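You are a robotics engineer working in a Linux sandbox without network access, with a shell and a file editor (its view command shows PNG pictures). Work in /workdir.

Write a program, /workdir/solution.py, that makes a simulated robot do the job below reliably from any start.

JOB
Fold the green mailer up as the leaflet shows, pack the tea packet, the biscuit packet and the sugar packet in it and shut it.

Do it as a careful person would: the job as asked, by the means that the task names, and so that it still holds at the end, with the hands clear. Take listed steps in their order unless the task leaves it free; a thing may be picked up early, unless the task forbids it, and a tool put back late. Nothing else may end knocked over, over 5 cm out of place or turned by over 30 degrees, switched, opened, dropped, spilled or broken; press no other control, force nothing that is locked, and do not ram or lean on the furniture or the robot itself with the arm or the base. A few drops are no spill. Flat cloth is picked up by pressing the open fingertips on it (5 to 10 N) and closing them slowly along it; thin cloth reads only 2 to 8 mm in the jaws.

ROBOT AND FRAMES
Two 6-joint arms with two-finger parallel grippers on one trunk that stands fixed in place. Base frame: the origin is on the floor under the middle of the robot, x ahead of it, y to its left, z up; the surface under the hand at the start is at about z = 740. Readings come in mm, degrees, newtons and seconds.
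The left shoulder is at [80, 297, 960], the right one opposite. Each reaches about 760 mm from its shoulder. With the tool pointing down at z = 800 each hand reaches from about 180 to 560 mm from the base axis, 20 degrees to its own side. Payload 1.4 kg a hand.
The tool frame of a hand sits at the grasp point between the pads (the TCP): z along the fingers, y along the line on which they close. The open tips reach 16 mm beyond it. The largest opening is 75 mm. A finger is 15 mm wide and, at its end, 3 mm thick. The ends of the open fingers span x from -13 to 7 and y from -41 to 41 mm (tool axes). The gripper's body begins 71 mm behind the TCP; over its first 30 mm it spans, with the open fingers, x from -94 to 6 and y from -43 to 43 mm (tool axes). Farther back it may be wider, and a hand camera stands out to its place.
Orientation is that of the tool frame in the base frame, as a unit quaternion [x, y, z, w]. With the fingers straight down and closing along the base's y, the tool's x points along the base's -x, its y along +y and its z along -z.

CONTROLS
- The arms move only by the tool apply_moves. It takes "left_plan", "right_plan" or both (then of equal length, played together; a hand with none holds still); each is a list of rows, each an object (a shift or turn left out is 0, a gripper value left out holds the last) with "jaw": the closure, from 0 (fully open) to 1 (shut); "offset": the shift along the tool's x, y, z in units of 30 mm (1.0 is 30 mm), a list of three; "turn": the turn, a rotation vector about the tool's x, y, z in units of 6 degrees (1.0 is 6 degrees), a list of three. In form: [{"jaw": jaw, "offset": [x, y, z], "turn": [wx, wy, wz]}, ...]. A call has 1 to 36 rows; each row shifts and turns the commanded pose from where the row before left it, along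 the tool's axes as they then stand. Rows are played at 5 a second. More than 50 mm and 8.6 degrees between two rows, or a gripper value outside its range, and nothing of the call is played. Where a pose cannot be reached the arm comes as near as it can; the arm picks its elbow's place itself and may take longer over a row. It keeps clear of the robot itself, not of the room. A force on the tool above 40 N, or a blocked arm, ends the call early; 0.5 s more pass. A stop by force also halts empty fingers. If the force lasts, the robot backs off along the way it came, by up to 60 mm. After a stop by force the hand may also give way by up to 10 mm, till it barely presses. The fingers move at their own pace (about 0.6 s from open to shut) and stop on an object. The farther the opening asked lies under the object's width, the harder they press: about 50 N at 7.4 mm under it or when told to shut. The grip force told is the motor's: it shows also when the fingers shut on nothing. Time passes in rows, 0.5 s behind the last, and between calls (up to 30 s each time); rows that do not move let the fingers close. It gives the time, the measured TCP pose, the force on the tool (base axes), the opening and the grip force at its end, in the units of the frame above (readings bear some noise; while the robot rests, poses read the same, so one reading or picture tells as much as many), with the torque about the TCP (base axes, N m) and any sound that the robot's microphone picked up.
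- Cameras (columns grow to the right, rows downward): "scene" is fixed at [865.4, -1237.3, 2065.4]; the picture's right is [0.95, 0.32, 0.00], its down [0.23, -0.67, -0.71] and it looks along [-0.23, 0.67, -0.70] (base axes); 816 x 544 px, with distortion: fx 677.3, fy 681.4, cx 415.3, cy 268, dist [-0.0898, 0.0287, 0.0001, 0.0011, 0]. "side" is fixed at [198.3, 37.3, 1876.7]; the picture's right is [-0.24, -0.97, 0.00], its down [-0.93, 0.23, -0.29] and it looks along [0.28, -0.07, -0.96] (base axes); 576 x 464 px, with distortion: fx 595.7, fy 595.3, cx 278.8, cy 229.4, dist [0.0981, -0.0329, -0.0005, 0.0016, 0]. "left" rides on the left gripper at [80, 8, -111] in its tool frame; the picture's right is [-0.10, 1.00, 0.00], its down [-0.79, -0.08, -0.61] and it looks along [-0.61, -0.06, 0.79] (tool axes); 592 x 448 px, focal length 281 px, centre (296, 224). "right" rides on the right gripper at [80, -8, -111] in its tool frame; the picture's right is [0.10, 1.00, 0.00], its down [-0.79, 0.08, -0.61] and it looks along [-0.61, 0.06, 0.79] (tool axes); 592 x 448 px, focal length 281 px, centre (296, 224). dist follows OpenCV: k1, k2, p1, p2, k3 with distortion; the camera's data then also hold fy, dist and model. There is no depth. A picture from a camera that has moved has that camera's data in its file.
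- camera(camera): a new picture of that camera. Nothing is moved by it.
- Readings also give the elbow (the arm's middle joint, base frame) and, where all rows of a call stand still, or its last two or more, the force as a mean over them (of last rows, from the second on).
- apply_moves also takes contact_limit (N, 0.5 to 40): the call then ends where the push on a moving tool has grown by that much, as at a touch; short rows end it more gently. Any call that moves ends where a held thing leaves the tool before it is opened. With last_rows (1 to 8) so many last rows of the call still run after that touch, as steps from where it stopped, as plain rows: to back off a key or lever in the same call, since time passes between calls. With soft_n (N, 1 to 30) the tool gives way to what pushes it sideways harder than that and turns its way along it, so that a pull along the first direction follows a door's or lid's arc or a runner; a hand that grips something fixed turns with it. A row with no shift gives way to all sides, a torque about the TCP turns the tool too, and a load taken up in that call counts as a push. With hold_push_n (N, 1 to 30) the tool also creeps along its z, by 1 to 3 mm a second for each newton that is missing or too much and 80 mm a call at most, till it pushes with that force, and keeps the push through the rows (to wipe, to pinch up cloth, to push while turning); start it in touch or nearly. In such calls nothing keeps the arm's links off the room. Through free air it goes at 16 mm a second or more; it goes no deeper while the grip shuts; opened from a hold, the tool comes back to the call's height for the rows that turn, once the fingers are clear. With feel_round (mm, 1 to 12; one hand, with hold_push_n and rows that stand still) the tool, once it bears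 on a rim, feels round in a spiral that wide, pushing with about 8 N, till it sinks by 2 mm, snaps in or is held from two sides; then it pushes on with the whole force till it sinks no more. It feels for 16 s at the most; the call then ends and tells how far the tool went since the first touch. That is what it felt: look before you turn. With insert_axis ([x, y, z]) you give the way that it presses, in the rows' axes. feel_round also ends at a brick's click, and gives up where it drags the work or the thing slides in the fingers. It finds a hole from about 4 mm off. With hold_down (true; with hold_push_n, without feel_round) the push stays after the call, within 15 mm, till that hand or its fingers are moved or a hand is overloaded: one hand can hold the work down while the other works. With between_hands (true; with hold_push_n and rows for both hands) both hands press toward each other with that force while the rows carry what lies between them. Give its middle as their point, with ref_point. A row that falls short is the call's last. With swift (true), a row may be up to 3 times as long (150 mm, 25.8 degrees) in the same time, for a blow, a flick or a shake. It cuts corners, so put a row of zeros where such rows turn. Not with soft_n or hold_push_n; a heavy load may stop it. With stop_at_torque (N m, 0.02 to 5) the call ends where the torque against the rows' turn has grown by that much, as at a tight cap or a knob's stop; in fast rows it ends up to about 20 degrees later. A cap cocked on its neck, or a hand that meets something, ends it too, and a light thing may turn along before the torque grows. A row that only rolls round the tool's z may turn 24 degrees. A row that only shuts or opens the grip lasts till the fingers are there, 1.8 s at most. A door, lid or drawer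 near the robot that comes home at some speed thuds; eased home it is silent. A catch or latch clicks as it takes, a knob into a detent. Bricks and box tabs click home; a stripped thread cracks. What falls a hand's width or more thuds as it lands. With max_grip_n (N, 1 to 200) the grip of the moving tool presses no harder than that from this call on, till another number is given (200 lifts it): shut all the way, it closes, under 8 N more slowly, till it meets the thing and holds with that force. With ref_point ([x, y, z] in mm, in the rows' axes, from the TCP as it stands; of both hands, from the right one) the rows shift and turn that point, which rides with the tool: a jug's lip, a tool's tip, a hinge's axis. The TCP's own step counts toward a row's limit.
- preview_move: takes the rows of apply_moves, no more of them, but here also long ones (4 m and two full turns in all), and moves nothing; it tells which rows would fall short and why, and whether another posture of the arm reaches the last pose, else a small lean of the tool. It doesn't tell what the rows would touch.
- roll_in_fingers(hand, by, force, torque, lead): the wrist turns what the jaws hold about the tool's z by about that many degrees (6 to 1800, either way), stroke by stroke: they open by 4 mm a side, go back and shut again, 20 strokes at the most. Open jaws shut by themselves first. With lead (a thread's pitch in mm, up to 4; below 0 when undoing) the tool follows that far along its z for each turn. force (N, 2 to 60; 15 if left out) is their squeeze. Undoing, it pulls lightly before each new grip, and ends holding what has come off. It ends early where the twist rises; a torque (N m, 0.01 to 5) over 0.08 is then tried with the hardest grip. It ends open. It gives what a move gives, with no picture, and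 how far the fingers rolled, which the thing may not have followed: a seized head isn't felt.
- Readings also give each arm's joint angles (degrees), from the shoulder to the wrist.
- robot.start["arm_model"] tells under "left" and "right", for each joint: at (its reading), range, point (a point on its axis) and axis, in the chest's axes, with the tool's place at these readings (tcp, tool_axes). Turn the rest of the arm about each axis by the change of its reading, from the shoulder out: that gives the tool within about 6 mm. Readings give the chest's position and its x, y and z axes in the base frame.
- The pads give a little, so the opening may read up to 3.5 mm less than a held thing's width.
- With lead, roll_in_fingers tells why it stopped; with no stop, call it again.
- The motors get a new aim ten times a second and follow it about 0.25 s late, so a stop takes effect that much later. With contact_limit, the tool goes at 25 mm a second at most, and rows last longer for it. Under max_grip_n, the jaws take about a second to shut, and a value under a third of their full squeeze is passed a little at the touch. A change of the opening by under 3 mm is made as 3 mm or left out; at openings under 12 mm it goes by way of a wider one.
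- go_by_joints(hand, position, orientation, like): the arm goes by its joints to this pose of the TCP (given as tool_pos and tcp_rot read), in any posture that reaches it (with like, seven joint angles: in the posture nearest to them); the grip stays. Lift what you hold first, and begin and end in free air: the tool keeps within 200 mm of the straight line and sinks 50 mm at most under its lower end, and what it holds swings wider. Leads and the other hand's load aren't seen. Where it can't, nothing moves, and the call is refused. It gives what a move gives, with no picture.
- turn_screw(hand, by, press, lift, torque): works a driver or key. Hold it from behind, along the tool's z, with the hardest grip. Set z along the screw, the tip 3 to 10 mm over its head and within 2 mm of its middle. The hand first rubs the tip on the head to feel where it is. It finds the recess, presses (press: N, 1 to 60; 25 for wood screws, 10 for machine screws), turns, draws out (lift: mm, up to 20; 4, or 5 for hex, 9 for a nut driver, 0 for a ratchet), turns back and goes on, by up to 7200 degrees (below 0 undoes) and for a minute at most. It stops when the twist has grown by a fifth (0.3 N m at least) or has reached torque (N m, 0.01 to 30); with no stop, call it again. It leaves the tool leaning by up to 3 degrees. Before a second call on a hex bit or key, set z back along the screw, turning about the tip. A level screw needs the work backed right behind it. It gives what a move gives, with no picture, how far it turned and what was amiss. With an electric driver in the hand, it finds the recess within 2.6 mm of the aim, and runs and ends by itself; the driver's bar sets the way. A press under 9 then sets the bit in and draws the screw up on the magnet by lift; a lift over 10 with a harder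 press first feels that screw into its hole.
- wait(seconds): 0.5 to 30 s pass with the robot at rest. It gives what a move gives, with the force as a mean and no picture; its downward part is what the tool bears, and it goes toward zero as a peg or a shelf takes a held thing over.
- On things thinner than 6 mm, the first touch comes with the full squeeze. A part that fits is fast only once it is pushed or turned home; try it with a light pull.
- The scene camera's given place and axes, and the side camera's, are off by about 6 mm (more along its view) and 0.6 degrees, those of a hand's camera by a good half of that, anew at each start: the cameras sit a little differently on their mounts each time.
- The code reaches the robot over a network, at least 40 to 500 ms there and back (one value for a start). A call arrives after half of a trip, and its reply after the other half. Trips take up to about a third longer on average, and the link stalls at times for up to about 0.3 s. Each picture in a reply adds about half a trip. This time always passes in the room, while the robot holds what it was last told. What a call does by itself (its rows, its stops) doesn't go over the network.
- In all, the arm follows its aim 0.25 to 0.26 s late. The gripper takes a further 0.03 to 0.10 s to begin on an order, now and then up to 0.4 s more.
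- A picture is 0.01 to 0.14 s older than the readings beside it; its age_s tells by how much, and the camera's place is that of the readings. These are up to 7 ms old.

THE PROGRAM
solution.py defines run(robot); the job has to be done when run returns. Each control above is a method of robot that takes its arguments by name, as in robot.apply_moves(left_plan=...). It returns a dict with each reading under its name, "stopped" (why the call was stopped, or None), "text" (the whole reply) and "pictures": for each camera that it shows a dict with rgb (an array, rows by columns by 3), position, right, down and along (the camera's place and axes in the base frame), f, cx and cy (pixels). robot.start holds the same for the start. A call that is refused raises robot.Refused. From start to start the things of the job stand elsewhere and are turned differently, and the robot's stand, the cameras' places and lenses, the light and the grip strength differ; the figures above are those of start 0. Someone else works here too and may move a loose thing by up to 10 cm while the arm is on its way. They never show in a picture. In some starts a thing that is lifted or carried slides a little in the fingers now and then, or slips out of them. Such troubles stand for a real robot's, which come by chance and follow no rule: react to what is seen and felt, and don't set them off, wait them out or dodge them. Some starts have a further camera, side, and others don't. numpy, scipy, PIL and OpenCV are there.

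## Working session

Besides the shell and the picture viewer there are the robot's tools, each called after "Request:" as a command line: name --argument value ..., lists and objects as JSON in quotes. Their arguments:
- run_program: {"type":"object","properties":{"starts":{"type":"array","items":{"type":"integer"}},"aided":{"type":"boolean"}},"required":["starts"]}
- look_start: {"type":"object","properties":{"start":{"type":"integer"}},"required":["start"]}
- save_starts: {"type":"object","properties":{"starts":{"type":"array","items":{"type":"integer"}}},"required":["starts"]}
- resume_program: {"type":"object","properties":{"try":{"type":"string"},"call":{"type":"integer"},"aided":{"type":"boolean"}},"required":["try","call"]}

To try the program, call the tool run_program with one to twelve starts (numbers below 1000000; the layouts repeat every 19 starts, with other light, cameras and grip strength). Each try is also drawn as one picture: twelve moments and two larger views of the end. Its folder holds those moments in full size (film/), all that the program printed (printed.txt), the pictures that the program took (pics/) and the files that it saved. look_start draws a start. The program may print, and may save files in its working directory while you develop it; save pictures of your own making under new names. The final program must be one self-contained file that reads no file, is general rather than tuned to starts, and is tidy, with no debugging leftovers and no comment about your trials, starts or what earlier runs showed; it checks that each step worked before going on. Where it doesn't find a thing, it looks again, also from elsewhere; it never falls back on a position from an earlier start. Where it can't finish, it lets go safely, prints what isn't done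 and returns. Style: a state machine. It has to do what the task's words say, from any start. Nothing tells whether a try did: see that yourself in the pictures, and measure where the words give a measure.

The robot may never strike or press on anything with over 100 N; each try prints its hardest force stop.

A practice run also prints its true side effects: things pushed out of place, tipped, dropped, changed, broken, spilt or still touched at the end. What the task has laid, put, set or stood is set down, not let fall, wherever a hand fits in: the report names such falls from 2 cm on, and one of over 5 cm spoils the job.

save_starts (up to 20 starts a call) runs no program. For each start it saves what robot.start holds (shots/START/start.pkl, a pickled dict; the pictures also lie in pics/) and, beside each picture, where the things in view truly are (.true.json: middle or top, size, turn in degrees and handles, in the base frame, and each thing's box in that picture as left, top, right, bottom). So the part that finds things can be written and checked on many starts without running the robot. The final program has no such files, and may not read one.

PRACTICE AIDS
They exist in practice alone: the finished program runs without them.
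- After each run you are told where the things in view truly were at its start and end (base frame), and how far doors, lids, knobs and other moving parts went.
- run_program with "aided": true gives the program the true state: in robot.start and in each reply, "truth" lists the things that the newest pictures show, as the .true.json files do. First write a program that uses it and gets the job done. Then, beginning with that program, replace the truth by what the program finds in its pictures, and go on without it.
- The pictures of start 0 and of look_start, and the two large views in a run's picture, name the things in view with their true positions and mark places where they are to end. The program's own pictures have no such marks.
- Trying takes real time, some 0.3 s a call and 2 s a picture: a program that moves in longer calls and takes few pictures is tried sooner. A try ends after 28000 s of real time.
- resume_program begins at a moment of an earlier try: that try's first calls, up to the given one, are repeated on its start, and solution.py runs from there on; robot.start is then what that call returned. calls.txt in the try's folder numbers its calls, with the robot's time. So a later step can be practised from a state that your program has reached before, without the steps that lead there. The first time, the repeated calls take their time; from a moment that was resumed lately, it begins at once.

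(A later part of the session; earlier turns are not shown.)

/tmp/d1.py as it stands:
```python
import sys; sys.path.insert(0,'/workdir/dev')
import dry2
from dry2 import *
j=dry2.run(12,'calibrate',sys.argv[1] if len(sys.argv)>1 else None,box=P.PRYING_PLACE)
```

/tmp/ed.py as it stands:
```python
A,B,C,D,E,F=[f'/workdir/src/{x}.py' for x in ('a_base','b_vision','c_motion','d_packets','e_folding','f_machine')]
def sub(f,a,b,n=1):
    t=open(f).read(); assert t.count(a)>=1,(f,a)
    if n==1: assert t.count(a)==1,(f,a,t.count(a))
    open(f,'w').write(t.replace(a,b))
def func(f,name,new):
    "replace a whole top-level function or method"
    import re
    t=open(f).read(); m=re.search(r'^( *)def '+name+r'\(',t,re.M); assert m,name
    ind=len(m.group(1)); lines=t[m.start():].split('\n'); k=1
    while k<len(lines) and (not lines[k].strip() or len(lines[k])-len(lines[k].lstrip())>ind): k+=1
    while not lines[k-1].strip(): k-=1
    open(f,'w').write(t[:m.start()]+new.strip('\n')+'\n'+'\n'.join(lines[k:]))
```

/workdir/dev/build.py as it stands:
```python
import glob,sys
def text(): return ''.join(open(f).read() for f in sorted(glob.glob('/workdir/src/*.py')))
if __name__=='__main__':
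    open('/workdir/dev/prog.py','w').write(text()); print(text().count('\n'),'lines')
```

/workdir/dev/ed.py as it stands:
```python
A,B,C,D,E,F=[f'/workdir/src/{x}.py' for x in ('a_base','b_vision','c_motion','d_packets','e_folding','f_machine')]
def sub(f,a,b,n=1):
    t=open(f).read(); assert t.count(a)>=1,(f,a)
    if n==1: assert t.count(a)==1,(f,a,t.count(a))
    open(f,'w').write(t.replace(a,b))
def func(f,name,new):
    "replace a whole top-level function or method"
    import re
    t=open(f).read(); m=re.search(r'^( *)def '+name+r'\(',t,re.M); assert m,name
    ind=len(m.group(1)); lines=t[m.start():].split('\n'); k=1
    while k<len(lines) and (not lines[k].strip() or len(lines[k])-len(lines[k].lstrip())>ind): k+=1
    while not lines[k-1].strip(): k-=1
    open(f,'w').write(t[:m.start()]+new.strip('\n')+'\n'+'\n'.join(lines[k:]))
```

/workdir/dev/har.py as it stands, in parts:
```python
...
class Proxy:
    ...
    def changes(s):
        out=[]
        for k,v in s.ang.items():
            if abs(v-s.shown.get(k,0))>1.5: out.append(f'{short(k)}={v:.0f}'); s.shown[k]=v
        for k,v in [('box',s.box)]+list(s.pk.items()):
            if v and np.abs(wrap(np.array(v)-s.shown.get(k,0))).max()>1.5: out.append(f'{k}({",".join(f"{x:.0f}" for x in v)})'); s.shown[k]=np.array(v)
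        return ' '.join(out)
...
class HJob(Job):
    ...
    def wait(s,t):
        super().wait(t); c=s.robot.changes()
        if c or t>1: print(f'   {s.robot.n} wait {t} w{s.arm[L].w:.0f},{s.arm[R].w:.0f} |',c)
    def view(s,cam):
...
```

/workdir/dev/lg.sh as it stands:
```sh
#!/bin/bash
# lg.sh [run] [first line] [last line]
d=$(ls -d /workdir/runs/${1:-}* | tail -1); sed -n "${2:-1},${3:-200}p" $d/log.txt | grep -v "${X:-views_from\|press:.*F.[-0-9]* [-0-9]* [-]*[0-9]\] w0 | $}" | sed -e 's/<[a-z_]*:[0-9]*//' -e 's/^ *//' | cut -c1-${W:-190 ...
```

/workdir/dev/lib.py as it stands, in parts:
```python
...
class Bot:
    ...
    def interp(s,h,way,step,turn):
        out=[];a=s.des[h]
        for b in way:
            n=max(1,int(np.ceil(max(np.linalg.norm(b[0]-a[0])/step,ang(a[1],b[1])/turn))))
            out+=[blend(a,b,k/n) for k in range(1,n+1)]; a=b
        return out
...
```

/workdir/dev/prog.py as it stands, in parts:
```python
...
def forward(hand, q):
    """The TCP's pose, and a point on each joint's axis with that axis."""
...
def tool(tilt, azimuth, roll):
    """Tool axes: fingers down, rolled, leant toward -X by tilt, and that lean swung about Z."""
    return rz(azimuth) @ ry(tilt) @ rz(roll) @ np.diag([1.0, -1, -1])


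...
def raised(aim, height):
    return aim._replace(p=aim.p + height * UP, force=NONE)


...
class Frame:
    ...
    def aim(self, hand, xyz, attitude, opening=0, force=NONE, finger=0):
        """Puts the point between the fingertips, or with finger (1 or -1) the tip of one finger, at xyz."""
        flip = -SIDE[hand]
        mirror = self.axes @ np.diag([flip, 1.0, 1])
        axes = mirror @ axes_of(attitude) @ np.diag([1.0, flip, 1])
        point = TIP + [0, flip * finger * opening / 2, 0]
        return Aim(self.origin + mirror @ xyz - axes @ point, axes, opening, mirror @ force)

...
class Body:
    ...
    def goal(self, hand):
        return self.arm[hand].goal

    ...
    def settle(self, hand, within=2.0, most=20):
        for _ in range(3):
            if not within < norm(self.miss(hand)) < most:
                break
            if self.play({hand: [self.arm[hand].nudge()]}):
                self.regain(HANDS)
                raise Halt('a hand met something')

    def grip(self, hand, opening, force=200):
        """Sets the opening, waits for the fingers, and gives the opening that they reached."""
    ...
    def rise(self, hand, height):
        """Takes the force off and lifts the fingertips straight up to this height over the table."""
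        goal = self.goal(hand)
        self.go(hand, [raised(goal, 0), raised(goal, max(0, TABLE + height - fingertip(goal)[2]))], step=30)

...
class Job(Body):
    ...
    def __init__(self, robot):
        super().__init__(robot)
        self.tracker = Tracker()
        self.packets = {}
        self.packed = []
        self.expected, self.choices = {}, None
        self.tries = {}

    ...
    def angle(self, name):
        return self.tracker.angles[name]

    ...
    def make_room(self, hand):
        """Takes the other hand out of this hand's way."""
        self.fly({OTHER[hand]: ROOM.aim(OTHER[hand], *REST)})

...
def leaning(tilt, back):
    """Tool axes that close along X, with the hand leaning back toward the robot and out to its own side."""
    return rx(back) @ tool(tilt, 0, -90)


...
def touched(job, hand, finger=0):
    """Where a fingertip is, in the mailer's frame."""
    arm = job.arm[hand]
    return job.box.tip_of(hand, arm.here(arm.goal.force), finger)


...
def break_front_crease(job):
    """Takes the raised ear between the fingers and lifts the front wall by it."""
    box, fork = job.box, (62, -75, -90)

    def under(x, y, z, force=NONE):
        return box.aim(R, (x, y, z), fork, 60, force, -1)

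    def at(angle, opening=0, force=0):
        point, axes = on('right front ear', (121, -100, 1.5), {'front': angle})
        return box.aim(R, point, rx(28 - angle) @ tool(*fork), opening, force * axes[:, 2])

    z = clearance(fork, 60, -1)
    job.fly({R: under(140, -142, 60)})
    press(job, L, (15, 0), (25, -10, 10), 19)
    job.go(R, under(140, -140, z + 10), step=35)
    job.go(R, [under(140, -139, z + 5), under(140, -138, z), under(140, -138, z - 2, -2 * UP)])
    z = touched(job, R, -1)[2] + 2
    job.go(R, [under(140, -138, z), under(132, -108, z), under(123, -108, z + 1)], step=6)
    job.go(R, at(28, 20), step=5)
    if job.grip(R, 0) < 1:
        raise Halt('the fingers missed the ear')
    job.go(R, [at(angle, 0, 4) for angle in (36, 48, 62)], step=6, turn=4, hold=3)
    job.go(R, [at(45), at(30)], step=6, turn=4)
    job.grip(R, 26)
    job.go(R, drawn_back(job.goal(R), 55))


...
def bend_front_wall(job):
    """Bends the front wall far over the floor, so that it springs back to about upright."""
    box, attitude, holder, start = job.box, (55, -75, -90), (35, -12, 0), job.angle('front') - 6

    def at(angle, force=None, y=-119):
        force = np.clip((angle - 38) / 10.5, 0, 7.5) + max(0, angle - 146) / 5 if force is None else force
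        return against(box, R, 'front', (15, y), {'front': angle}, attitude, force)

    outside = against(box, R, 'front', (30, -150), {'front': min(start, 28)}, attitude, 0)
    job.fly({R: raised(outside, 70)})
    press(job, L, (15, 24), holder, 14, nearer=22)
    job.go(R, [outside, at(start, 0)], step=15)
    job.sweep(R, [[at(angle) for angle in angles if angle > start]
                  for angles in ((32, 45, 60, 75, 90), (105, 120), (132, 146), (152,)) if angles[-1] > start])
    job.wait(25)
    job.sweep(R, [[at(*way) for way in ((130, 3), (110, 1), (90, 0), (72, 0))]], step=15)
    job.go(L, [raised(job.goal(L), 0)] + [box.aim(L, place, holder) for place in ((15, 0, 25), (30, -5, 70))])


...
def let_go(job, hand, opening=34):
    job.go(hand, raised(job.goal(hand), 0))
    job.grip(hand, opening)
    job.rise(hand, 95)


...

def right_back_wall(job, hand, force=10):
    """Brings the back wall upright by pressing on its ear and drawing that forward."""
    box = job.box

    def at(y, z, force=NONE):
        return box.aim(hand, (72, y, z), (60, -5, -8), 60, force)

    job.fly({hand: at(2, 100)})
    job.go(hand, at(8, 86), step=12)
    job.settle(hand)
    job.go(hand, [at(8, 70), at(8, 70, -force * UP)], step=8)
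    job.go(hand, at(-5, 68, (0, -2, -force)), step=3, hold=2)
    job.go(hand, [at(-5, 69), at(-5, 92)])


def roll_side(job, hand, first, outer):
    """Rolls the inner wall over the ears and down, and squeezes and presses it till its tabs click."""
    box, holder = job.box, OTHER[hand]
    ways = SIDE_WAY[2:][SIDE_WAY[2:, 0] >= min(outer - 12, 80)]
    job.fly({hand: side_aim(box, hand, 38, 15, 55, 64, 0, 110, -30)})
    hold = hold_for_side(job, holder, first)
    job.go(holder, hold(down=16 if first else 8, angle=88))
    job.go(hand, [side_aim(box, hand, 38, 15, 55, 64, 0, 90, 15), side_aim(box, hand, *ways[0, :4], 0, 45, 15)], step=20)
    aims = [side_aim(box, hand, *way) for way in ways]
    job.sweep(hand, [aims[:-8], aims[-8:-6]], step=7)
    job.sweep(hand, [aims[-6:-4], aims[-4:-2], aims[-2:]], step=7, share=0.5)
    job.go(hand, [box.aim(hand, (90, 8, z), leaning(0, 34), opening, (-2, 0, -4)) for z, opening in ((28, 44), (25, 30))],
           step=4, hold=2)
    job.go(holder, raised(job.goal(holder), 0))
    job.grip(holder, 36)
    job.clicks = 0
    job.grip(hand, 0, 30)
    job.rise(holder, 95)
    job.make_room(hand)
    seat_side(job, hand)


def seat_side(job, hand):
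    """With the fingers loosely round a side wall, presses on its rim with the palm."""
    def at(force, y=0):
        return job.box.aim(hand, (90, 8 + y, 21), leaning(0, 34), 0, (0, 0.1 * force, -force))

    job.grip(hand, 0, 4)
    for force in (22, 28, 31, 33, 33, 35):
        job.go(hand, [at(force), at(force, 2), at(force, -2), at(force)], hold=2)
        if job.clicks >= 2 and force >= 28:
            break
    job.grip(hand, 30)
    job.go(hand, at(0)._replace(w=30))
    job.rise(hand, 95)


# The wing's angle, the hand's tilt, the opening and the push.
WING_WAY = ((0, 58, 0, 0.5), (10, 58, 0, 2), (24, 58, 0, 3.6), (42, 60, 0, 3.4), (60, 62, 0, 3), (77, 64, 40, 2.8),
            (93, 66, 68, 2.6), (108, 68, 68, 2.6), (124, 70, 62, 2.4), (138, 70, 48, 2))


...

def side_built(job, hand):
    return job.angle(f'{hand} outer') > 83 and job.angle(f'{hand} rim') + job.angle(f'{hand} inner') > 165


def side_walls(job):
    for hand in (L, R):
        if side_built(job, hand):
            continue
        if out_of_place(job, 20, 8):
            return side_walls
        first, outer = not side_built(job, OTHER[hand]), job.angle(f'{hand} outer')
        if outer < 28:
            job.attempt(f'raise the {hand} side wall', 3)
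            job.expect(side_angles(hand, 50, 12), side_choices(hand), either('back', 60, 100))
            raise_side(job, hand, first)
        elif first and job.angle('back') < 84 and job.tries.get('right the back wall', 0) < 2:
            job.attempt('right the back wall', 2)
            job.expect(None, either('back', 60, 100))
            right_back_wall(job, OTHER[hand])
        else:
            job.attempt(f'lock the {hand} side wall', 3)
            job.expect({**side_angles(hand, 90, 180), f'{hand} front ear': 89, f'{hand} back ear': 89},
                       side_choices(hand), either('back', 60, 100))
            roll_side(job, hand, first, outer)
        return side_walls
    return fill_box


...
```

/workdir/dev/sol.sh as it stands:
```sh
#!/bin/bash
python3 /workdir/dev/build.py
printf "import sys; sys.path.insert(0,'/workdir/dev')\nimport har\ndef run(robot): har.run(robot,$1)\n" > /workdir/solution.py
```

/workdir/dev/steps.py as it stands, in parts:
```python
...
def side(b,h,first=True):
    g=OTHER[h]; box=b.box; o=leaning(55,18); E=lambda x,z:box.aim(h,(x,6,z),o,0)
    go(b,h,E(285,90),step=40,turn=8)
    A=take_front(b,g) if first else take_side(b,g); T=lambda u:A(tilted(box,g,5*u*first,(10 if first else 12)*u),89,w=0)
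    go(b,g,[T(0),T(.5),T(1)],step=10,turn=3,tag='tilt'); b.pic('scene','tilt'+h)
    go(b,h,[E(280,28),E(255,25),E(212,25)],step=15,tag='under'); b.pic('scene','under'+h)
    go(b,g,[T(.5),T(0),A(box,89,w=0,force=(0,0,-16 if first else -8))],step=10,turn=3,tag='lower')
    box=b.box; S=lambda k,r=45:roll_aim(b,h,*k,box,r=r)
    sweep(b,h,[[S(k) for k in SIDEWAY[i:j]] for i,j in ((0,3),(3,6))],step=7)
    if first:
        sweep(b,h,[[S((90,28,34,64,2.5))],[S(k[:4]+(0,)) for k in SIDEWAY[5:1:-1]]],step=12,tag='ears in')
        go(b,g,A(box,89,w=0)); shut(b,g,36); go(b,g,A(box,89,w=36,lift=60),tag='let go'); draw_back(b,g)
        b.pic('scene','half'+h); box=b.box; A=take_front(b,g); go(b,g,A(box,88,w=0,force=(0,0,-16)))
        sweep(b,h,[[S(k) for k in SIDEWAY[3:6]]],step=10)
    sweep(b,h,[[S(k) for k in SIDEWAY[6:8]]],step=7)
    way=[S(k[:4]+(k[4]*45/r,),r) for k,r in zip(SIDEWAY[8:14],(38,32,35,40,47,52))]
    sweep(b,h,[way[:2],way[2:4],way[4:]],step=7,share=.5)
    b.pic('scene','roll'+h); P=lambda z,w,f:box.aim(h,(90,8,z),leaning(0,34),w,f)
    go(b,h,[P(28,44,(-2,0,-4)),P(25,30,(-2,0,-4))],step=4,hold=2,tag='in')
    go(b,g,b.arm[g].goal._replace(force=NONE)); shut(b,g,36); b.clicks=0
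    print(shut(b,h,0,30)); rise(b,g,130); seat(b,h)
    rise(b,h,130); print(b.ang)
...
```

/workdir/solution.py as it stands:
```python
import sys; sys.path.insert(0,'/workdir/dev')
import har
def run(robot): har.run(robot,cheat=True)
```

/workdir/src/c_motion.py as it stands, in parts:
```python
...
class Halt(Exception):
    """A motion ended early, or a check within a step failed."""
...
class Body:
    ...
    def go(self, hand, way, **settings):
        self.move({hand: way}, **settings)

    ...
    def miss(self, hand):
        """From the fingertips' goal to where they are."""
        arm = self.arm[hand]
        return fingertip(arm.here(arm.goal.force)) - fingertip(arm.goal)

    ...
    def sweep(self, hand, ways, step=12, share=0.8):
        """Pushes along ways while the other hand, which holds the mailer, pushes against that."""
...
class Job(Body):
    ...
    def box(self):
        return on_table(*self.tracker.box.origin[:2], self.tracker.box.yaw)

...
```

```bash
cd /tmp; cat > e1.py <<'EOF'
from ed import *
sub(E,'''    """Takes the raised ear between the fingers and lifts the front wall by it."""''','''    """Takes the raised ear between the fingers, lifts the front wall by it, and bends the ear straight again."""''')
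sub(E,'''    def at(angle, opening=0, force=0):
        point, axes = on('right front ear', (121, -100, 1.5), {'front': angle})
        return box.aim(R, point, rx(28 - angle) @ tool(*fork), opening, force * axes[:, 2])
''','''    def at(angle, opening=0, force=0, ear=0):
        point, axes = on('right front ear', (121, -100, 1.5), {'front': angle, 'right front ear': ear})
        return box.aim(R, point, axes @ rx(28) @ tool(*fork), opening, force * axes[:, 2])
''')
sub(E,'''    job.go(R, [at(angle, 0, 4) for angle in (36, 48, 62)], step=6, turn=4, hold=3)
    job.go(R, [at(45), at(30)], step=6, turn=4)
''','''    job.go(R, [at(36, 0, 4), at(48, 0, 4), at(62, 0, 4.5), at(74, 0, 5, -8), at(74, 0, 5, -28)], step=6, turn=4, hold=8)
    job.go(R, [at(66, 0, 3), at(45), at(30)], step=6, turn=4)
''')
sub(E,'''        force = np.clip((angle - 38) / 10.5, 0, 7.5) + max(0, angle - 146) / 5 if force is None else force
''','''        if force is None:
            force = min((angle - start) / 10, np.interp(angle, (62, 90, 120, 146, 152), (4.5, 5.6, 7.6, 7.8, 8.8)))
''')
sub(E,'''    job.sweep(R, [[at(angle) for angle in angles if angle > start]
                  for angles in ((32, 45, 60, 75, 90), (105, 120), (132, 146), (152,)) if angles[-1] > start])
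''','''    for angles in ((32, 45, 60, 75, 90), (105, 120), (132, 146), (152,)):
        job.sweep(R, [[at(angle) for angle in angles if angle > start]])
        if job.miss(R)[2] < -20:
            raise Halt('the fingertips slid down the front wall')
''')
EOF
python3 e1.py; cd /workdir; grep -n "def sweep" -A10 src/c_motion.py
```

```text
194:    def sweep(self, hand, ways, step=12, share=0.8):
195-        """Pushes along ways while the other hand, which holds the mailer, pushes against that."""
196-        other = OTHER[hand]
197-        hold = self.goal(other)
198-        for way in ways:
199-            count = max(1, int(sum(np.ceil(norm(b.p - a.p) / step) for a, b in zip([self.goal(hand)] + way, way))))
200-            forces = np.linspace(self.goal(other).force, hold.force * UP - share * way[-1].force * [1, 1, 0], count + 1)
201-            self.move({hand: way, other: [hold._replace(force=force) for force in forces[1:]]}, step=step)
202-
203-
204-# ---------------------------------------------------------------- finding a way through free air
```

```bash
cd /tmp; cat > e1.py <<'EOF'
from ed import *
sub(E,'''    job.clicks = 0
    job.grip(hand, 0, 30)
    job.rise(holder, 95)
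    job.make_room(hand)
    seat_side(job, hand)
''','''    job.rise(holder, 95)
    job.make_room(hand)
    seat_side(job, hand)
''')
func(E,'seat_side','''
def seat_side(job, hand):
    """Squeezes a side wall, then eases the fingers while the palm presses on its rim, till both tabs click."""
    def at(force, opening, y=0):
        return job.box.aim(hand, (x, 8 + y, 21), leaning(0, 34), opening, force * np.array([-0.07, 0.1, -1]))

    job.clicks = 0
    for force in (26, 30, 33):
        job.grip(hand, 0, 30)
        x = touched(job, hand)[0]
        job.go(hand, at(14, 0), hold=2)
        job.grip(hand, 15)
        job.go(hand, [at(force, 15), at(force, 15, 2), at(force, 15, -2), at(force, 15)], hold=2)
        job.go(hand, at(4, 15))
        if job.clicks >= 2:
            job.locked.append(hand)
            break
    let_go(job, hand)
''')
sub(C,"        self.packed = []\n","        self.packed, self.locked = [], []\n")
sub(F,'''def side_built(job, hand):
    return job.angle(f'{hand} outer') > 83 and job.angle(f'{hand} rim') + job.angle(f'{hand} inner') > 165


''','')
sub(F,"        if side_built(job, hand):","        if hand in job.locked:")
sub(F,"first, outer = not side_built(job, OTHER[hand]), job.angle(f'{hand} outer')","first, outer = not job.locked, job.angle(f'{hand} outer')")
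EOF
python3 e1.py; cd /workdir; dev/sol.sh "cheat=True, resume=('083_start8',296), steps=1, prep=lambda j:setattr(j,'locked',[])"; grep -c . runs/083_start8/calls.txt; sed -n 294,298p runs/083_start8/calls.txt | cut -c1-150
```

```text
1891 lines
345
294 610.8 s apply_moves
295 613.2 s apply_moves
296 614.8 s apply_moves
297 618.8 s apply_moves
298 618.9 s camera
```

Request:
resume_program --try "083_start8" --call 296 --aided true

```text
start 8: the program ran to its end; ended at 706 s after 56 calls; force stops 0; side effects: tp box left side is still touched; tp box left inner is still touched; picture: runs/084_start8/film.png
truly, at the start (base frame, mm): green mailer middle [398.0, 77.0, 741.0], turned -67.0 degrees; tea packet middle [440.0, 499.0, 748.0], turned -164.0 degrees; green mailer inside top [402.0, 78.0, 743.0], turned -67.0 degrees; biscuit packet middle [335.0, 408.0, 748.0], turned 163.0 degrees; sugar packet middle [503.0, -230.0, 748.0], turned -144.0 degrees; green mailer front wall middle [311.0, 39.0, 741.0], turned to -0.0 degrees (shut 90.0, open 0.0); green mailer right front ear middle [358.0, -67.0, 741.0], turned to -0.0 degrees (shut 90.0, open 0.0); green mailer left inner wall middle [315.0, 269.0, 741.0], turned to 0.0 degrees (shut 90.0, open 0.0); green mailer left front ear middle [266.0, 146.0, 741.0], turned to -0.0 degrees (shut 90.0, open 0.0); green mailer left wall top middle [331.0, 233.0, 741.0], turned to 0.0 degrees (shut 90.0, open 0.0); green mailer right outer wall middle [450.0, -43.0, 741.0], turned to -0.0 degrees (shut 90.0, open 0.0); green mailer left outer wall middle [347.0, 196.0, 741.0], turned to -0.0 degrees (shut 90.0, open 0.0); green mailer right wall top middle [465.0, -79.0, 741.0],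 turned to 0.0 degrees (shut 90.0, open 0.0); green mailer left back ear middle [438.0, 221.0, 741.0], turned to 0.0 degrees (shut 90.0, open 0.0); green mailer right inner wall middle [481.0, -115.0, 741.0], turned to 0.0 degrees (shut 90.0, open 0.0); green mailer back wall middle [486.0, 115.0, 741.0], turned to -0.0 degrees (shut 90.0, open 0.0)
truly, at the end (base frame, mm): green mailer middle [321.0, 166.0, 963.0], turned -90.0 degrees; tea packet middle [523.0, 452.0, 748.0], turned -179.0 degrees; green mailer inside top [324.0, 166.0, 961.0], turned -90.0 degrees; biscuit packet middle [368.0, 454.0, 748.0], turned -180.0 degrees; sugar packet middle [519.0, -409.0, 748.0], turned 179.0 degrees; green mailer left inner wall middle [347.0, 253.0, 994.0], turned to 117.7 degrees (shut 90.0, open 0.0); green mailer left outer wall middle [345.0, 259.0, 992.0], turned to 90.3 degrees (shut 90.0, open 0.0); green mailer left front ear middle [319.0, 255.0, 1017.0], turned to 89.9 degrees (shut 90.0, open 0.0); green mailer left wall top middle [370.0, 255.0, 1020.0], turned to 62.0 degrees (shut 90.0, open 0.0); green mailer left back ear middle [374.0, 256.0, 968.0], turned to 89.9 degrees (shut 90.0, open 0.0); green mailer front wall middle [298.0, 165.0, 1031.0], turned to 84.3 degrees (shut 90.0, open 0.0); green mailer back wall middle [392.0, 166.0, 947.0], turned to 82.3 degrees (shut 90.0, open 0.0); green mailer left lid wing middle [464.0, 274.0, 1010.0], turned to 0.1 degrees (shut 90.0, open 0.0); green mailer lid middle [464.0, 165.0, 1008.0], turned to -0.8 degrees (shut 90.0, open 0.0); green mailer right front ear middle [318.0, 72.0, 1013.0], turned to 83.8 degrees (shut 90.0, open 0.0); green mailer right back ear middle [374.0, 69.0, 964.0],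 turned to 74.1 degrees (shut 90.0, open 0.0)
truly, parts that move: green mailer front wall turns from 90 (shut) to 0 (open) degrees: -0 at the start, -0 to 146 on the way, 84.3 at the end; green mailer right front ear turns from 90 (shut) to 0 (open) degrees: -0 at the start, -26.7 to 144.7 on the way, 83.8 at the end; green mailer left inner wall turns from 90 (shut) to 0 (open) degrees: 0 at the start, -0.1 to 117.7 on the way, 117.7 at the end; green mailer left front ear turns from 90 (shut) to 0 (open) degrees: -0 at the start, -26.3 to 142.6 on the way, 89.9 at the end; green mailer left wall top turns from 90 (shut) to 0 (open) degrees: 0 at the start, -0.1 to 71.7 on the way, 62 at the end; green mailer right outer wall turns from 90 (shut) to 0 (open) degrees: -0 at the start, -1.1 to 7.7 on the way, -1.1 at the end; green mailer left outer wall turns from 90 (shut) to 0 (open) degrees: -0 at the start, -0.4 to 90.4 on the way, 90.3 at the end; green mailer right wall top turns from 90 (shut) to 0 (open) degrees: 0 at the start, -0.1 to 0.7 on the way, -0.1 at the end
```

```bash
cd /workdir; X="views_from\|take_wall" dev/lg.sh 084 8 70; ls runs/084_start8/film runs/084_start8/pics | head -40 | tr '\n' ' '
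```

```text
304 wait 0.5 w64,2 | fron=90
306 roll_side:1528  r at[44 -58 44] e[-1 2 0] F[0 0 17] w2 | 
307 roll_side:1529  l at[217 14 50] e[0 -3 -2] F[1 0 2] w64 | 
308 roll_side:1531  l at[120 11 104] e[-1 -6 -3] F[0 3 -1] w64 r at[43 -59 44] e[-2 1 1] F[1 -1 17] w2 | LFear=90 Loute=89 LBear=89
309 roll_side:1531  l at[92 7 94] e[5 -7 -8] F[2 0 -1] w64 r at[43 -58 44] e[-2 2 1] F[2 -1 17] w2 | Linne=13 Lrim=44 LBear=92
310 roll_side:1532  l at[87 4 80] e[-1 -7 -1] F[3 -3 4] w64 r at[43 -59 44] e[-2 2 0] F[1 0 18] w2 | Linne=20 Lrim=64 LBear=94 back=79
311 roll_side:1532  l at[70 2 59] e[-12 -7 1] F[2 -3 2] w64 r at[43 -59 43] e[-2 1 0] F[2 -1 16] w2 | Linne=41 Lrim=72
312 roll_side:1532  l at[70 0 32] e[-16 -6 -1] F[2 -2 2] w56 r at[43 -59 43] e[-2 1 0] F[1 -1 17] w2 | Linne=72 Lrim=68 LBear=89
313 roll_side:1533  l at[80 3 25] e[-10 -5 0] F[-1 -1 4] w30 | Linne=98 Lrim=62
314 roll_side:1535  r at[45 -61 44] e[0 -1 0] F[1 0 -2] w2 | 
315 grip:855  r at[44 -59 45] e[-1 2 1] F[1 0 -2] w36 | 
317 rise:866  r at[44 -59 100] e[-1 2 5] F[1 1 -1] w36 | 
318 make_room:998  r at[338 -119 192] e[-1 -3 2] F[0 -2 -1] w0 | 
319 grip:855  l at[84 2 21] e[-6 -6 -4] F[-1 -1 3] w9 | Linne=117 back=81 box(410,8,743,-91,1)
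321 seat_side:1551  l at[78 5 21] e[-5 -3 0] F[2 -3 15] w9 | box(412,8,742,-91,0)
322 grip:855  l at[79 4 18] e[-4 -4 -3] F[1 -2 14] w15 | Linne=110 Lrim=66 box(411,11,742,-91,0)
324 seat_side:1553  l at[77 4 16] e[-6 -4 -5] F[1 -1 23] w15 | Linne=105 Lrim=70
325 seat_side:1554  l at[84 3 19] e[1 -5 -2] F[0 -1 3] w15 | 
326 grip:855  l at[85 4 19] e[2 -4 -2] F[1 -2 0] w9 | Linne=111
328 seat_side:1551  l at[82 4 17] e[-4 -4 -4] F[-1 2 12] w9 | 
329 grip:855  l at[80 4 17] e[-5 -4 -4] F[-1 2 14] w14 | Linne=107
331 seat_side:1553  l at[77 3 14] e[-8 -5 -7] F[-1 -2 27] w15 | 
332 seat_side:1554  l at[84 4 19] e[-1 -4 -2] F[-1 -2 3] w14 | 
333 grip:855  l at[85 4 19] e[0 -4 -2] F[1 0 0] w9 | Linne=111
334 wait 0.5 w9,0 | box(413,11,742,-91,0)
335 seat_side:1551  l at[82 5 17] e[-4 -3 -4] F[-1 1 14] w8 | 
336 grip:855  l at[81 5 17] e[-5 -3 -4] F[-2 1 12] w14 | Linne=107
338 seat_side:1553  l at[78 3 11] e[-8 -5 -10] F[0 0 27] w14 | 
339 seat_side:1554  l at[86 5 20] e[0 -3 -1] F[1 0 -1] w15 | box(412,14,741,-92,0)
340 let_go:1405  l at[88 6 21] e[2 -2 0] F[0 0 -2] w15 | box(414,15,742,-92,0)
341 grip:855  l at[87 4 19] e[1 -4 -2] F[2 -1 2] w34 | Linne=101 Lrim=59 box(414,24,741,-93,0)
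343 rise:866  l at[89 3 94] e[4 -5 -1] F[1 0 -2] w34 | fron=88 Linne=99 Lrim=56 box(406,31,791,-92,20)
LOOK 2.4s 352 conf 0.05 box (320.0, 166.0, 963.0, -90.0, 42) err [ 425.1 -372.5] -82.2 | fron=84(+3) back=82(-13) Loute=90(+6) Lrim=62(-57) Linne=118(-113) LFear=90 LBear=90 RFear=84 RBear=7
GIVEUP side_walls GiveUp('the mailer is not in a shape that can be recognised')
END 352 t 706 18:34:44 {'find the flat mailer': 1, 'put the tea packet aside': 1, 'put the biscuit packet aside': 1, 'put the sugar packet aside': 1, 'move the blank into place': 2, 'measure
runs/084_start8/film: 00_0s.png 01_25s.png 02_58s.png 03_89s.png 04_114s.png 05_146s.png 06_207s.png 07_263s.png 08_341s.png 09_439s.png 10_608s.png 11_706s.png  runs/084_start8/pics: 345_left.json 345_left.png 346_right.json 346_right.png 394_left.json 394_left.png 395_right.json 395_right.png 397_left.json 397_left.png 398_right.json 398_right.png 400_left.json 400_left.png 401_right.json 401_right.png 
```

```bash
cd /tmp; cat > e1.py <<'EOF'
from ed import *
func(E,'right_back_wall','''
def right_back_wall(job, hand, force=10):
    """Brings the back wall upright by pressing on its ear and drawing that forward. The hand stays there."""
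    box = job.box

    def at(y, z, force=NONE):
        return box.aim(hand, (72, y, z), (60, -5, -8), 60, force)

    job.fly({hand: at(2, 100)})
    job.go(hand, at(8, 86), step=12)
    job.settle(hand)
    job.go(hand, [at(8, 70), at(8, 70, -force * UP)], step=8)
    job.go(hand, at(-5, 68, (0, -2, -force)), step=3, hold=2)
''')
sub(F,'''            right_back_wall(job, OTHER[hand])
''','''            right_back_wall(job, OTHER[hand])
            job.rise(OTHER[hand], 95)
''')
sub(E,'''    job.go(holder, raised(job.goal(holder), 0))
    job.grip(holder, 36)
    job.rise(holder, 95)
    job.make_room(hand)
    seat_side(job, hand)
''','''    if first:
        let_go(job, holder, 36)
        right_back_wall(job, holder)
    seat_side(job, hand)
    let_go(job, hand, 34 if hand in job.locked else 75)
    let_go(job, holder, 60 if first else 36)
''')
func(E,'seat_side','''
def seat_side(job, hand):
    """Presses on a side wall's rim with the palm, and squeezes and eases the wall in turn till both tabs click."""
    x, job.clicks = touched(job, hand)[0] + 4, 0
    for force, squeeze in ((18, 10), (24, 14), (29, 20), (33, 30)):
        push = force * np.array([-0.05, 0.1, -1])
        job.grip(hand, 16)
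        job.go(hand, job.box.aim(hand, (x, 8, 21), leaning(0, 34), 16, push), hold=2)
        job.grip(hand, 0, squeeze)
        if job.clicks >= 2:
            job.locked.append(hand)
            return
''')
EOF
python3 e1.py; cd /workdir; python3 /tmp/d1.py 2>&1 | tail -50 | cut -c1-200
```

```text
   pry_ear:1273 < front_is_ajar:1719 < back_wall:1731 | CMDhands=40(2/3 j5 body) 
   fly:994 < views_from:1005 |  | l:front=0,f+0,3/17
back_wall [415.  50.] -47
   fly:994 < views_from:1005 |  | l:floor=0,f-0,3/15
back_wall [415.  50.] -47
back_wall [415.  50.] -47
   bend_back_wall:1357 < back_wall:1730 | table left=2(1/2 body) 
   fly:994 < views_from:1005 |  | r:floor=0,f-0,2/13 r:front=-1,body,2/13 r:right front ear=2,body,2/13
back_wall [415.  50.] -47
front_wall [415.  50.] -47
   sweep:875 < bend_front_wall:1378 < front_wall:1745 | hands=31(3/4 body body) 
   sweep:875 < bend_front_wall:1378 < front_wall:1745 | CMDhands=37(0/1 body body) hands=28(0/1 body body) 
   sweep:875 < bend_front_wall:1382 < front_wall:1745 | hands=35(0/8 body body) 
front_wall [415.  50.] -47
square_up [415.  50.] -47
square_up [400.  10.] -90
ears [400.  10.] -90
   fly:994 < bend_ear:1441 < ears:1774 | ik right=4(2/3 [  9.  34. 171. -64.  65.  93.]) 
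   fly:994 < views_from:1005 |  | l:floor=0,f-0,3/21
ears [400.  10.] -90
   fly:994 < bend_ear:1441 < ears:1774 | ik left=4(2/3 [  2.  33. 171. -59.  61.  87.]) 
   fly:994 < views_from:1005 |  | r:floor=0,f+0,3/20
ears [400.  10.] -90
side_walls [400.  10.] -90
side_walls [400.  10.] -90
   rise:866 < let_go:1407 < roll_side:1535 | CMDhands=31(2/3 j5 body) hands=38(2/3 j5 body) 
side_walls [400.  10.] -90
side_walls [400.  10.] -90
   sweep:875 < roll_side:1531 < side_walls:1805 | CMDhands=25(3/4 j5 j5) hands=32(3/4 j5 j5) 
   roll_side:1532 < side_walls:1805 | CMDhands=27(0/3 j5 j5) hands=34(0/3 j5 j5) 
   seat_side:1547 < roll_side:1537 | CMDhands=31(0/1 j5 j5) hands=35(0/1 j5 j5) 
   seat_side:1548 < roll_side:1537 < side_walls:1805 | CMDhands=39(0/3 j5 j5) hands=37(0/3 j5 j5) 
   seat_side:1549 < roll_side:1537 | hands=40(0/1 j5 j5) 
   let_go:1405 < roll_side:1538 < side_walls:1805 | hands=40(0/4 j5 j5) CMDhands=33(3/4 j5 j5) 
   let_go:1406 < roll_side:1538 | CMDhands=33(0/1 j5 j5) hands=40(0/1 j5 j5) 
   rise:866 < let_go:1407 < roll_side:1538 | CMDhands=31(1/4 j5 j5) hands=34(2/4 j5 j5) 
   rise:866 < let_go:1407 < roll_side:1539 | hands=34(1/3 j5 j5) 
side_walls [400.  10.] -90
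fill_box [400.  10.] -90
fill_box [400.  10.] -90
fill_box [400.  10.] -90
fill_box [400.  10.] -90
wings [400.  10.] -90
wings [400.  10.] -90
wings [400.  10.] -90
tuck [400.  10.] -90
tuck [400.  10.] -90
lid [400.  10.] -90
lid [400.  10.] -90
layout 12 rows 2420 calls 361 pics 59 wait 165.0 tries {'measure the arms against the blank': 1, 'lift a corner of the blank': 1, 'break the front crease': 1, 'break the back crease': 1, 'stand the ba
```

```bash
cd /workdir; dev/sol.sh "cheat=True, resume=('083_start8',296), steps=1, prep=lambda j:setattr(j,'locked',[])"; sed -i "s/w{s.arm\[L\].w:.0f},{s.arm\[R\].w:.0f} |/w{s.arm[L].w:.1f},{s.arm[R].w:.1f} |/" dev/har.py; sed -i "s/if abs(v-s.shown.get(k,0))>1.5: out.append(f'{short/if abs(v-s.shown.get(k,0))>1.2: out.append(f'{short/" dev/har.py
```

```text
1886 lines
```

Request:
resume_program --try "083_start8" --call 296 --aided true

```text
start 8: the program ran to its end; ended at 704 s after 57 calls; force stops 0; side effects: none; picture: runs/085_start8/film.png
truly, at the start (base frame, mm): green mailer middle [398.0, 77.0, 741.0], turned -67.0 degrees; tea packet middle [440.0, 499.0, 748.0], turned -164.0 degrees; green mailer inside top [402.0, 78.0, 743.0], turned -67.0 degrees; biscuit packet middle [335.0, 408.0, 748.0], turned 163.0 degrees; sugar packet middle [503.0, -230.0, 748.0], turned -144.0 degrees; green mailer front wall middle [311.0, 39.0, 741.0], turned to -0.0 degrees (shut 90.0, open 0.0); green mailer right front ear middle [358.0, -67.0, 741.0], turned to -0.0 degrees (shut 90.0, open 0.0); green mailer left inner wall middle [315.0, 269.0, 741.0], turned to 0.0 degrees (shut 90.0, open 0.0); green mailer left front ear middle [266.0, 146.0, 741.0], turned to -0.0 degrees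 (shut 90.0, open 0.0); green mailer left wall top middle [331.0, 233.0, 741.0], turned to 0.0 degrees (shut 90.0, open 0.0); green mailer right outer wall middle [450.0, -43.0, 741.0], turned to -0.0 degrees (shut 90.0, open 0.0); green mailer left outer wall middle [347.0, 196.0, 741.0], turned to -0.0 degrees (shut 90.0, open 0.0); green mailer right wall top middle [465.0, -79.0, 741.0], turned to 0.0 degrees (shut 90.0, open 0.0); green mailer left back ear middle [438.0, 221.0, 741.0], turned to 0.0 degrees (shut 90.0, open 0.0); green mailer right inner wall middle [481.0, -115.0, 741.0], turned to 0.0 degrees (shut 90.0, open 0.0); green mailer back wall middle [486.0, 115.0, 741.0], turned to -0.0 degrees (shut 90.0, open 0.0)
truly, at the end (base frame, mm): green mailer middle [413.0, 19.0, 741.0], turned -91.0 degrees; tea packet middle [523.0, 452.0, 748.0], turned -179.0 degrees; green mailer inside top [417.0, 19.0, 743.0], turned -91.0 degrees; biscuit packet middle [368.0, 454.0, 748.0], turned -180.0 degrees; sugar packet middle [519.0, -409.0, 748.0], turned 179.0 degrees; green mailer left inner wall middle [414.0, 127.0, 819.0], turned to 65.1 degrees (shut 90.0, open 0.0); green mailer left wall top middle [414.0, 160.0, 800.0], turned to 40.8 degrees (shut 90.0, open 0.0); green mailer left lid wing middle [487.0, 127.0, 871.0], turned to -1.4 degrees (shut 90.0, open 0.0); green mailer left front ear middle [379.0, 112.0, 778.0], turned to 84.5 degrees (shut 90.0, open 0.0); green mailer left outer wall middle [414.0, 136.0, 769.0], turned to 49.1 degrees (shut 90.0, open 0.0); green mailer right front ear middle [378.0, -73.0, 778.0], turned to 84.2 degrees (shut 90.0, open 0.0); green mailer right lid wing middle [495.0, -89.0, 870.0], turned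 to -22.4 degrees (shut 90.0, open 0.0); green mailer right inner wall middle [411.0, -190.0, 743.0], turned to 0.5 degrees (shut 90.0, open 0.0); green mailer right wall top middle [411.0, -151.0, 742.0], turned to 0.6 degrees (shut 90.0, open 0.0); green mailer left back ear middle [450.0, 112.0, 779.0], turned to 81.8 degrees (shut 90.0, open 0.0); green mailer right back ear middle [450.0, -81.0, 779.0], turned to 67.9 degrees (shut 90.0, open 0.0)
truly, parts that move: green mailer front wall turns from 90 (shut) to 0 (open) degrees: -0 at the start, -0 to 90.2 on the way, 87.5 at the end; green mailer right front ear turns from 90 (shut) to 0 (open) degrees: -0 at the start, -0 to 84.3 on the way, 84.2 at the end; green mailer left inner wall turns from 90 (shut) to 0 (open) degrees: 0 at the start, 0 to 111.5 on the way, 65.1 at the end; green mailer left front ear turns from 90 (shut) to 0 (open) degrees: -0 at the start, -0 to 90 on the way, 84.5 at the end; green mailer left wall top turns from 90 (shut) to 0 (open) degrees: 0 at the start, 0 to 71.6 on the way, 40.8 at the end; green mailer right outer wall turns from 90 (shut) to 0 (open) degrees: -0 at the start, -0 to 3 on the way, 0.4 at the end; green mailer left outer wall turns from 90 (shut) to 0 (open) degrees: -0 at the start, -0 to 90.3 on the way, 49.1 at the end; green mailer right wall top turns from 90 (shut) to 0 (open) degrees: 0 at the start, 0 to 0.7 on the way, 0.6 at the end
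```

```bash
cd /workdir; X="views_from\|take_wall" dev/lg.sh 085 12 80
```

```text
309 roll_side:1530  l at[92 7 94] e[5 -7 -8] F[2 0 -1] w64 r at[43 -59 43] e[-2 1 -1] F[2 0 17] w2 | Linne=13 Lrim=44 Loute=90 LBear=92
310 roll_side:1531  l at[87 4 80] e[-1 -7 -1] F[3 -2 3] w64 r at[44 -59 43] e[-1 1 -1] F[1 0 17] w2 | Linne=18 Lrim=65 LBear=95 back=79
311 roll_side:1531  l at[70 2 58] e[-12 -7 0] F[1 -2 4] w64 r at[44 -60 43] e[-1 1 -1] F[0 0 16] w2 | Linne=44 Lrim=71 Loute=88 LBear=92
312 roll_side:1531  l at[69 1 33] e[-17 -5 0] F[1 -2 2] w56 r at[43 -60 43] e[-2 0 -1] F[1 -1 17] w2 | Linne=73 Lrim=66 LBear=89
313 roll_side:1532  l at[79 4 25] e[-11 -4 0] F[-1 -1 4] w30 | Linne=100 Lrim=61
314 let_go:1405  r at[45 -61 42] e[0 -1 -1] F[0 -1 -3] w2 | 
315 grip:855  r at[44 -61 44] e[-1 -1 0] F[0 0 -2] w36 | back=80
317 rise:866  r at[45 -58 100] e[0 3 5] F[1 1 -1] w36 | 
318 right_back_wall:1514  r at[73 4 99] e[1 2 -1] F[1 0 1] w60 | 
319 right_back_wall:1515  r at[72 8 85] e[0 0 -1] F[0 -3 1] w60 | 
320 right_back_wall:1517  r at[69 12 77] e[-3 4 7] F[2 -2 14] w60 | RBear=78
321 right_back_wall:1518  r at[66 -1 75] e[-6 4 7] F[1 0 11] w60 | back=91
322 grip:855  l at[85 2 20] e[-5 -6 -5] F[0 0 3] w16 | Linne=112 Lrim=62 Loute=90 RBear=81
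324 seat_side:1548  l at[80 1 17] e[-5 -7 -4] F[3 -1 17] w16 | Linne=105 Lrim=70
325 grip:855  l at[79 2 17] e[-5 -6 -4] F[3 -1 16] w14 | 
327 grip:855  l at[79 2 17] e[-5 -6 -4] F[3 -2 17] w16 | Linne=103
329 seat_side:1548  l at[78 0 14] e[-7 -8 -7] F[2 1 22] w15 | 
330 grip:855  l at[78 0 14] e[-7 -8 -7] F[1 0 24] w15 | Linne=104
332 grip:855  l at[78 0 14] e[-7 -8 -7] F[1 0 24] w14 | 
334 seat_side:1548  l at[76 -1 13] e[-9 -9 -8] F[-1 1 25] w17 | 
335 grip:855  l at[77 -1 13] e[-7 -9 -8] F[4 -2 28] w13 | Linne=106
337 wait 0.5 w12.6,60.3 | Linne=107
338 grip:855  l at[76 -1 12] e[-9 -9 -9] F[0 1 27] w16 | 
340 seat_side:1548  l at[75 -2 10] e[-9 -10 -11] F[0 2 29] w16 | 
341 grip:855  l at[78 -2 10] e[-6 -10 -11] F[3 1 31] w9 | Linne=110 RBear=82
343 let_go:1405  l at[87 -1 19] e[3 -9 -2] F[4 -2 1] w9 | 
344 grip:855  l at[83 5 20] e[-2 -3 -1] F[2 -3 2] w75 | Linne=90 Lrim=56 Loute=88
346 rise:866  l at[88 7 96] e[3 -1 1] F[-1 0 -1] w75 | fron=88 Linne=65 LFear=85 Lrim=41 Route=3 Loute=51 Lwing=-1 RBear=77 box(413,19,746,-91,3)
347 let_go:1405  r at[66 -5 75] e[-6 0 7] F[0 0 -2] w60 | Route=0 LBear=82 RBear=69 box(413,19,741,-91,0)
348 grip:855  r at[69 -6 70] e[-3 -1 2] F[0 -4 2] w60 | Loute=50
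350 rise:866  r at[69 -1 100] e[-3 4 5] F[-1 0 -2] w60 | lid=-1
LOOK 0.9s 353 conf 0.88 box (413.0, 19.0, 741.0, -91.0, 0) err [-6.2 -4.8] 0.5 | fron?=88 back?=91(-7) Loute=49 Lrim=41(+10) Linne=65(-11) LFear=84 LBear=82 RFear=84 RBear=68 Rwing=-22
END 353 t 703 18:42:52 {'find the flat mailer': 1, 'put the tea packet aside': 1, 'put the biscuit packet aside': 1, 'put the sugar packet aside': 1, 'move the blank into place': 2, 'measure
```

```bash
cd /tmp; cat > e1.py <<'EOF'
from ed import *
func(E,'seat_side','''
def seat_side(job, hand):
    """Squeezes a side wall, then eases the fingers while the palm presses on its rim, till both tabs click."""
    def at(force, opening):
        return job.box.aim(hand, (x, 8, 21), leaning(0, 34), opening, force * np.array([-0.02, 0.1, -1]))

    job.clicks = 0
    for force in (26, 30, 33):
        job.grip(hand, 0, 20)
        x = touched(job, hand)[0]
        job.go(hand, at(force, 0), hold=2)
        job.grip(hand, 0, 2)
        job.grip(hand, 14)
        job.go(hand, at(4, 14))
        if job.clicks >= 2:
            job.locked.append(hand)
            return
''')
EOF
python3 e1.py; cd /workdir; sed -i 's/ w{a.w:.0f}\x27$/ w{a.w:.1f} g{r.last[h+"_grasp_force"]:.0f}\x27/' dev/har.py; grep -n "grasp_force" dev/har.py | cut -c1-80; dev/sol.sh "cheat=True, resume=('083_start8',296), steps=1, prep=lambda j:setattr(j,'locked',[]), film=('seat_side',), cams=('scene','left','right')"
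```

```text
59:            txt+=f' {h[0]} at{np.round(bx.tip_of(h,a.here(a.goal.force))).ast
1891 lines
```

Request:
resume_program --try "083_start8" --call 296 --aided true

```text
start 8: the program ran to its end; ended at 722 s after 110 calls; force stops 0; side effects: none; picture: runs/086_start8/film.png
truly, at the start (base frame, mm): green mailer middle [398.0, 77.0, 741.0], turned -67.0 degrees; tea packet middle [440.0, 499.0, 748.0], turned -164.0 degrees; green mailer inside top [402.0, 78.0, 743.0], turned -67.0 degrees; biscuit packet middle [335.0, 408.0, 748.0], turned 163.0 degrees; sugar packet middle [503.0, -230.0, 748.0], turned -144.0 degrees; green mailer front wall middle [311.0, 39.0, 741.0], turned to -0.0 degrees (shut 90.0, open 0.0); green mailer right front ear middle [358.0, -67.0, 741.0], turned to -0.0 degrees (shut 90.0, open 0.0); green mailer left inner wall middle [315.0, 269.0, 741.0], turned to 0.0 degrees (shut 90.0, open 0.0); green mailer left front ear middle [266.0, 146.0, 741.0], turned to -0.0 degrees (shut 90.0, open 0.0); green mailer left wall top middle [331.0, 233.0, 741.0], turned to 0.0 degrees (shut 90.0, open 0.0); green mailer right outer wall middle [450.0, -43.0, 741.0], turned to -0.0 degrees (shut 90.0, open 0.0); green mailer left outer wall middle [347.0, 196.0, 741.0], turned to -0.0 degrees (shut 90.0, open 0.0); green mailer right wall top middle [465.0, -79.0, 741.0], turned to 0.0 degrees (shut 90.0, open 0.0); green mailer left back ear middle [438.0, 221.0, 741.0], turned to 0.0 degrees (shut 90.0, open 0.0); green mailer right inner wall middle [481.0, -115.0, 741.0], turned to 0.0 degrees (shut 90.0, open 0.0); green mailer back wall middle [486.0, 115.0, 741.0], turned to -0.0 degrees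 (shut 90.0, open 0.0)
truly, at the end (base frame, mm): green mailer middle [415.0, 17.0, 741.0], turned -90.0 degrees; tea packet middle [523.0, 452.0, 748.0], turned -179.0 degrees; green mailer inside top [419.0, 17.0, 743.0], turned -90.0 degrees; biscuit packet middle [368.0, 454.0, 748.0], turned -180.0 degrees; sugar packet middle [519.0, -409.0, 748.0], turned 179.0 degrees; green mailer left inner wall middle [415.0, 123.0, 816.0], turned to 71.0 degrees (shut 90.0, open 0.0); green mailer left wall top middle [415.0, 157.0, 801.0], turned to 40.1 degrees (shut 90.0, open 0.0); green mailer left lid wing middle [487.0, 126.0, 871.0], turned to -1.4 degrees (shut 90.0, open 0.0); green mailer left front ear middle [381.0, 109.0, 778.0], turned to 84.6 degrees (shut 90.0, open 0.0); green mailer right front ear middle [381.0, -76.0, 778.0], turned to 84.1 degrees (shut 90.0, open 0.0); green mailer left outer wall middle [415.0, 134.0, 769.0], turned to 49.5 degrees (shut 90.0, open 0.0); green mailer right lid wing middle [496.0, -91.0, 870.0], turned to -22.4 degrees (shut 90.0, open 0.0); green mailer right inner wall middle [414.0, -192.0, 743.0], turned to 0.5 degrees (shut 90.0, open 0.0); green mailer right wall top middle [414.0, -153.0, 742.0], turned to 0.6 degrees (shut 90.0, open 0.0); green mailer left back ear middle [451.0, 110.0, 779.0], turned to 82.4 degrees (shut 90.0, open 0.0); green mailer right outer wall middle [415.0, -113.0, 742.0], turned to 0.5 degrees (shut 90.0, open 0.0)
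truly, parts that move: green mailer front wall turns from 90 (shut) to 0 (open) degrees: -0 at the start, -0 to 89.9 on the way, 87.6 at the end; green mailer right front ear turns from 90 (shut) to 0 (open) degrees: -0 at the start, -0 to 84.3 on the way, 84.1 at the end; green mailer left inner wall turns from 90 (shut) to 0 (open) degrees: 0 at the start, 0 to 120.6 on the way, 71 at the end; green mailer left front ear turns from 90 (shut) to 0 (open) degrees: -0 at the start, -0 to 90.1 on the way, 84.6 at the end; green mailer left wall top turns from 90 (shut) to 0 (open) degrees: 0 at the start, 0 to 70.2 on the way, 40.1 at the end; green mailer right outer wall turns from 90 (shut) to 0 (open) degrees: -0 at the start, -0 to 2.4 on the way, 0.5 at the end; green mailer left outer wall turns from 90 (shut) to 0 (open) degrees: -0 at the start, -0 to 90.4 on the way, 49.5 at the end; green mailer right wall top turns from 90 (shut) to 0 (open) degrees: 0 at the start, 0 to 0.7 on the way, 0.6 at the end
```

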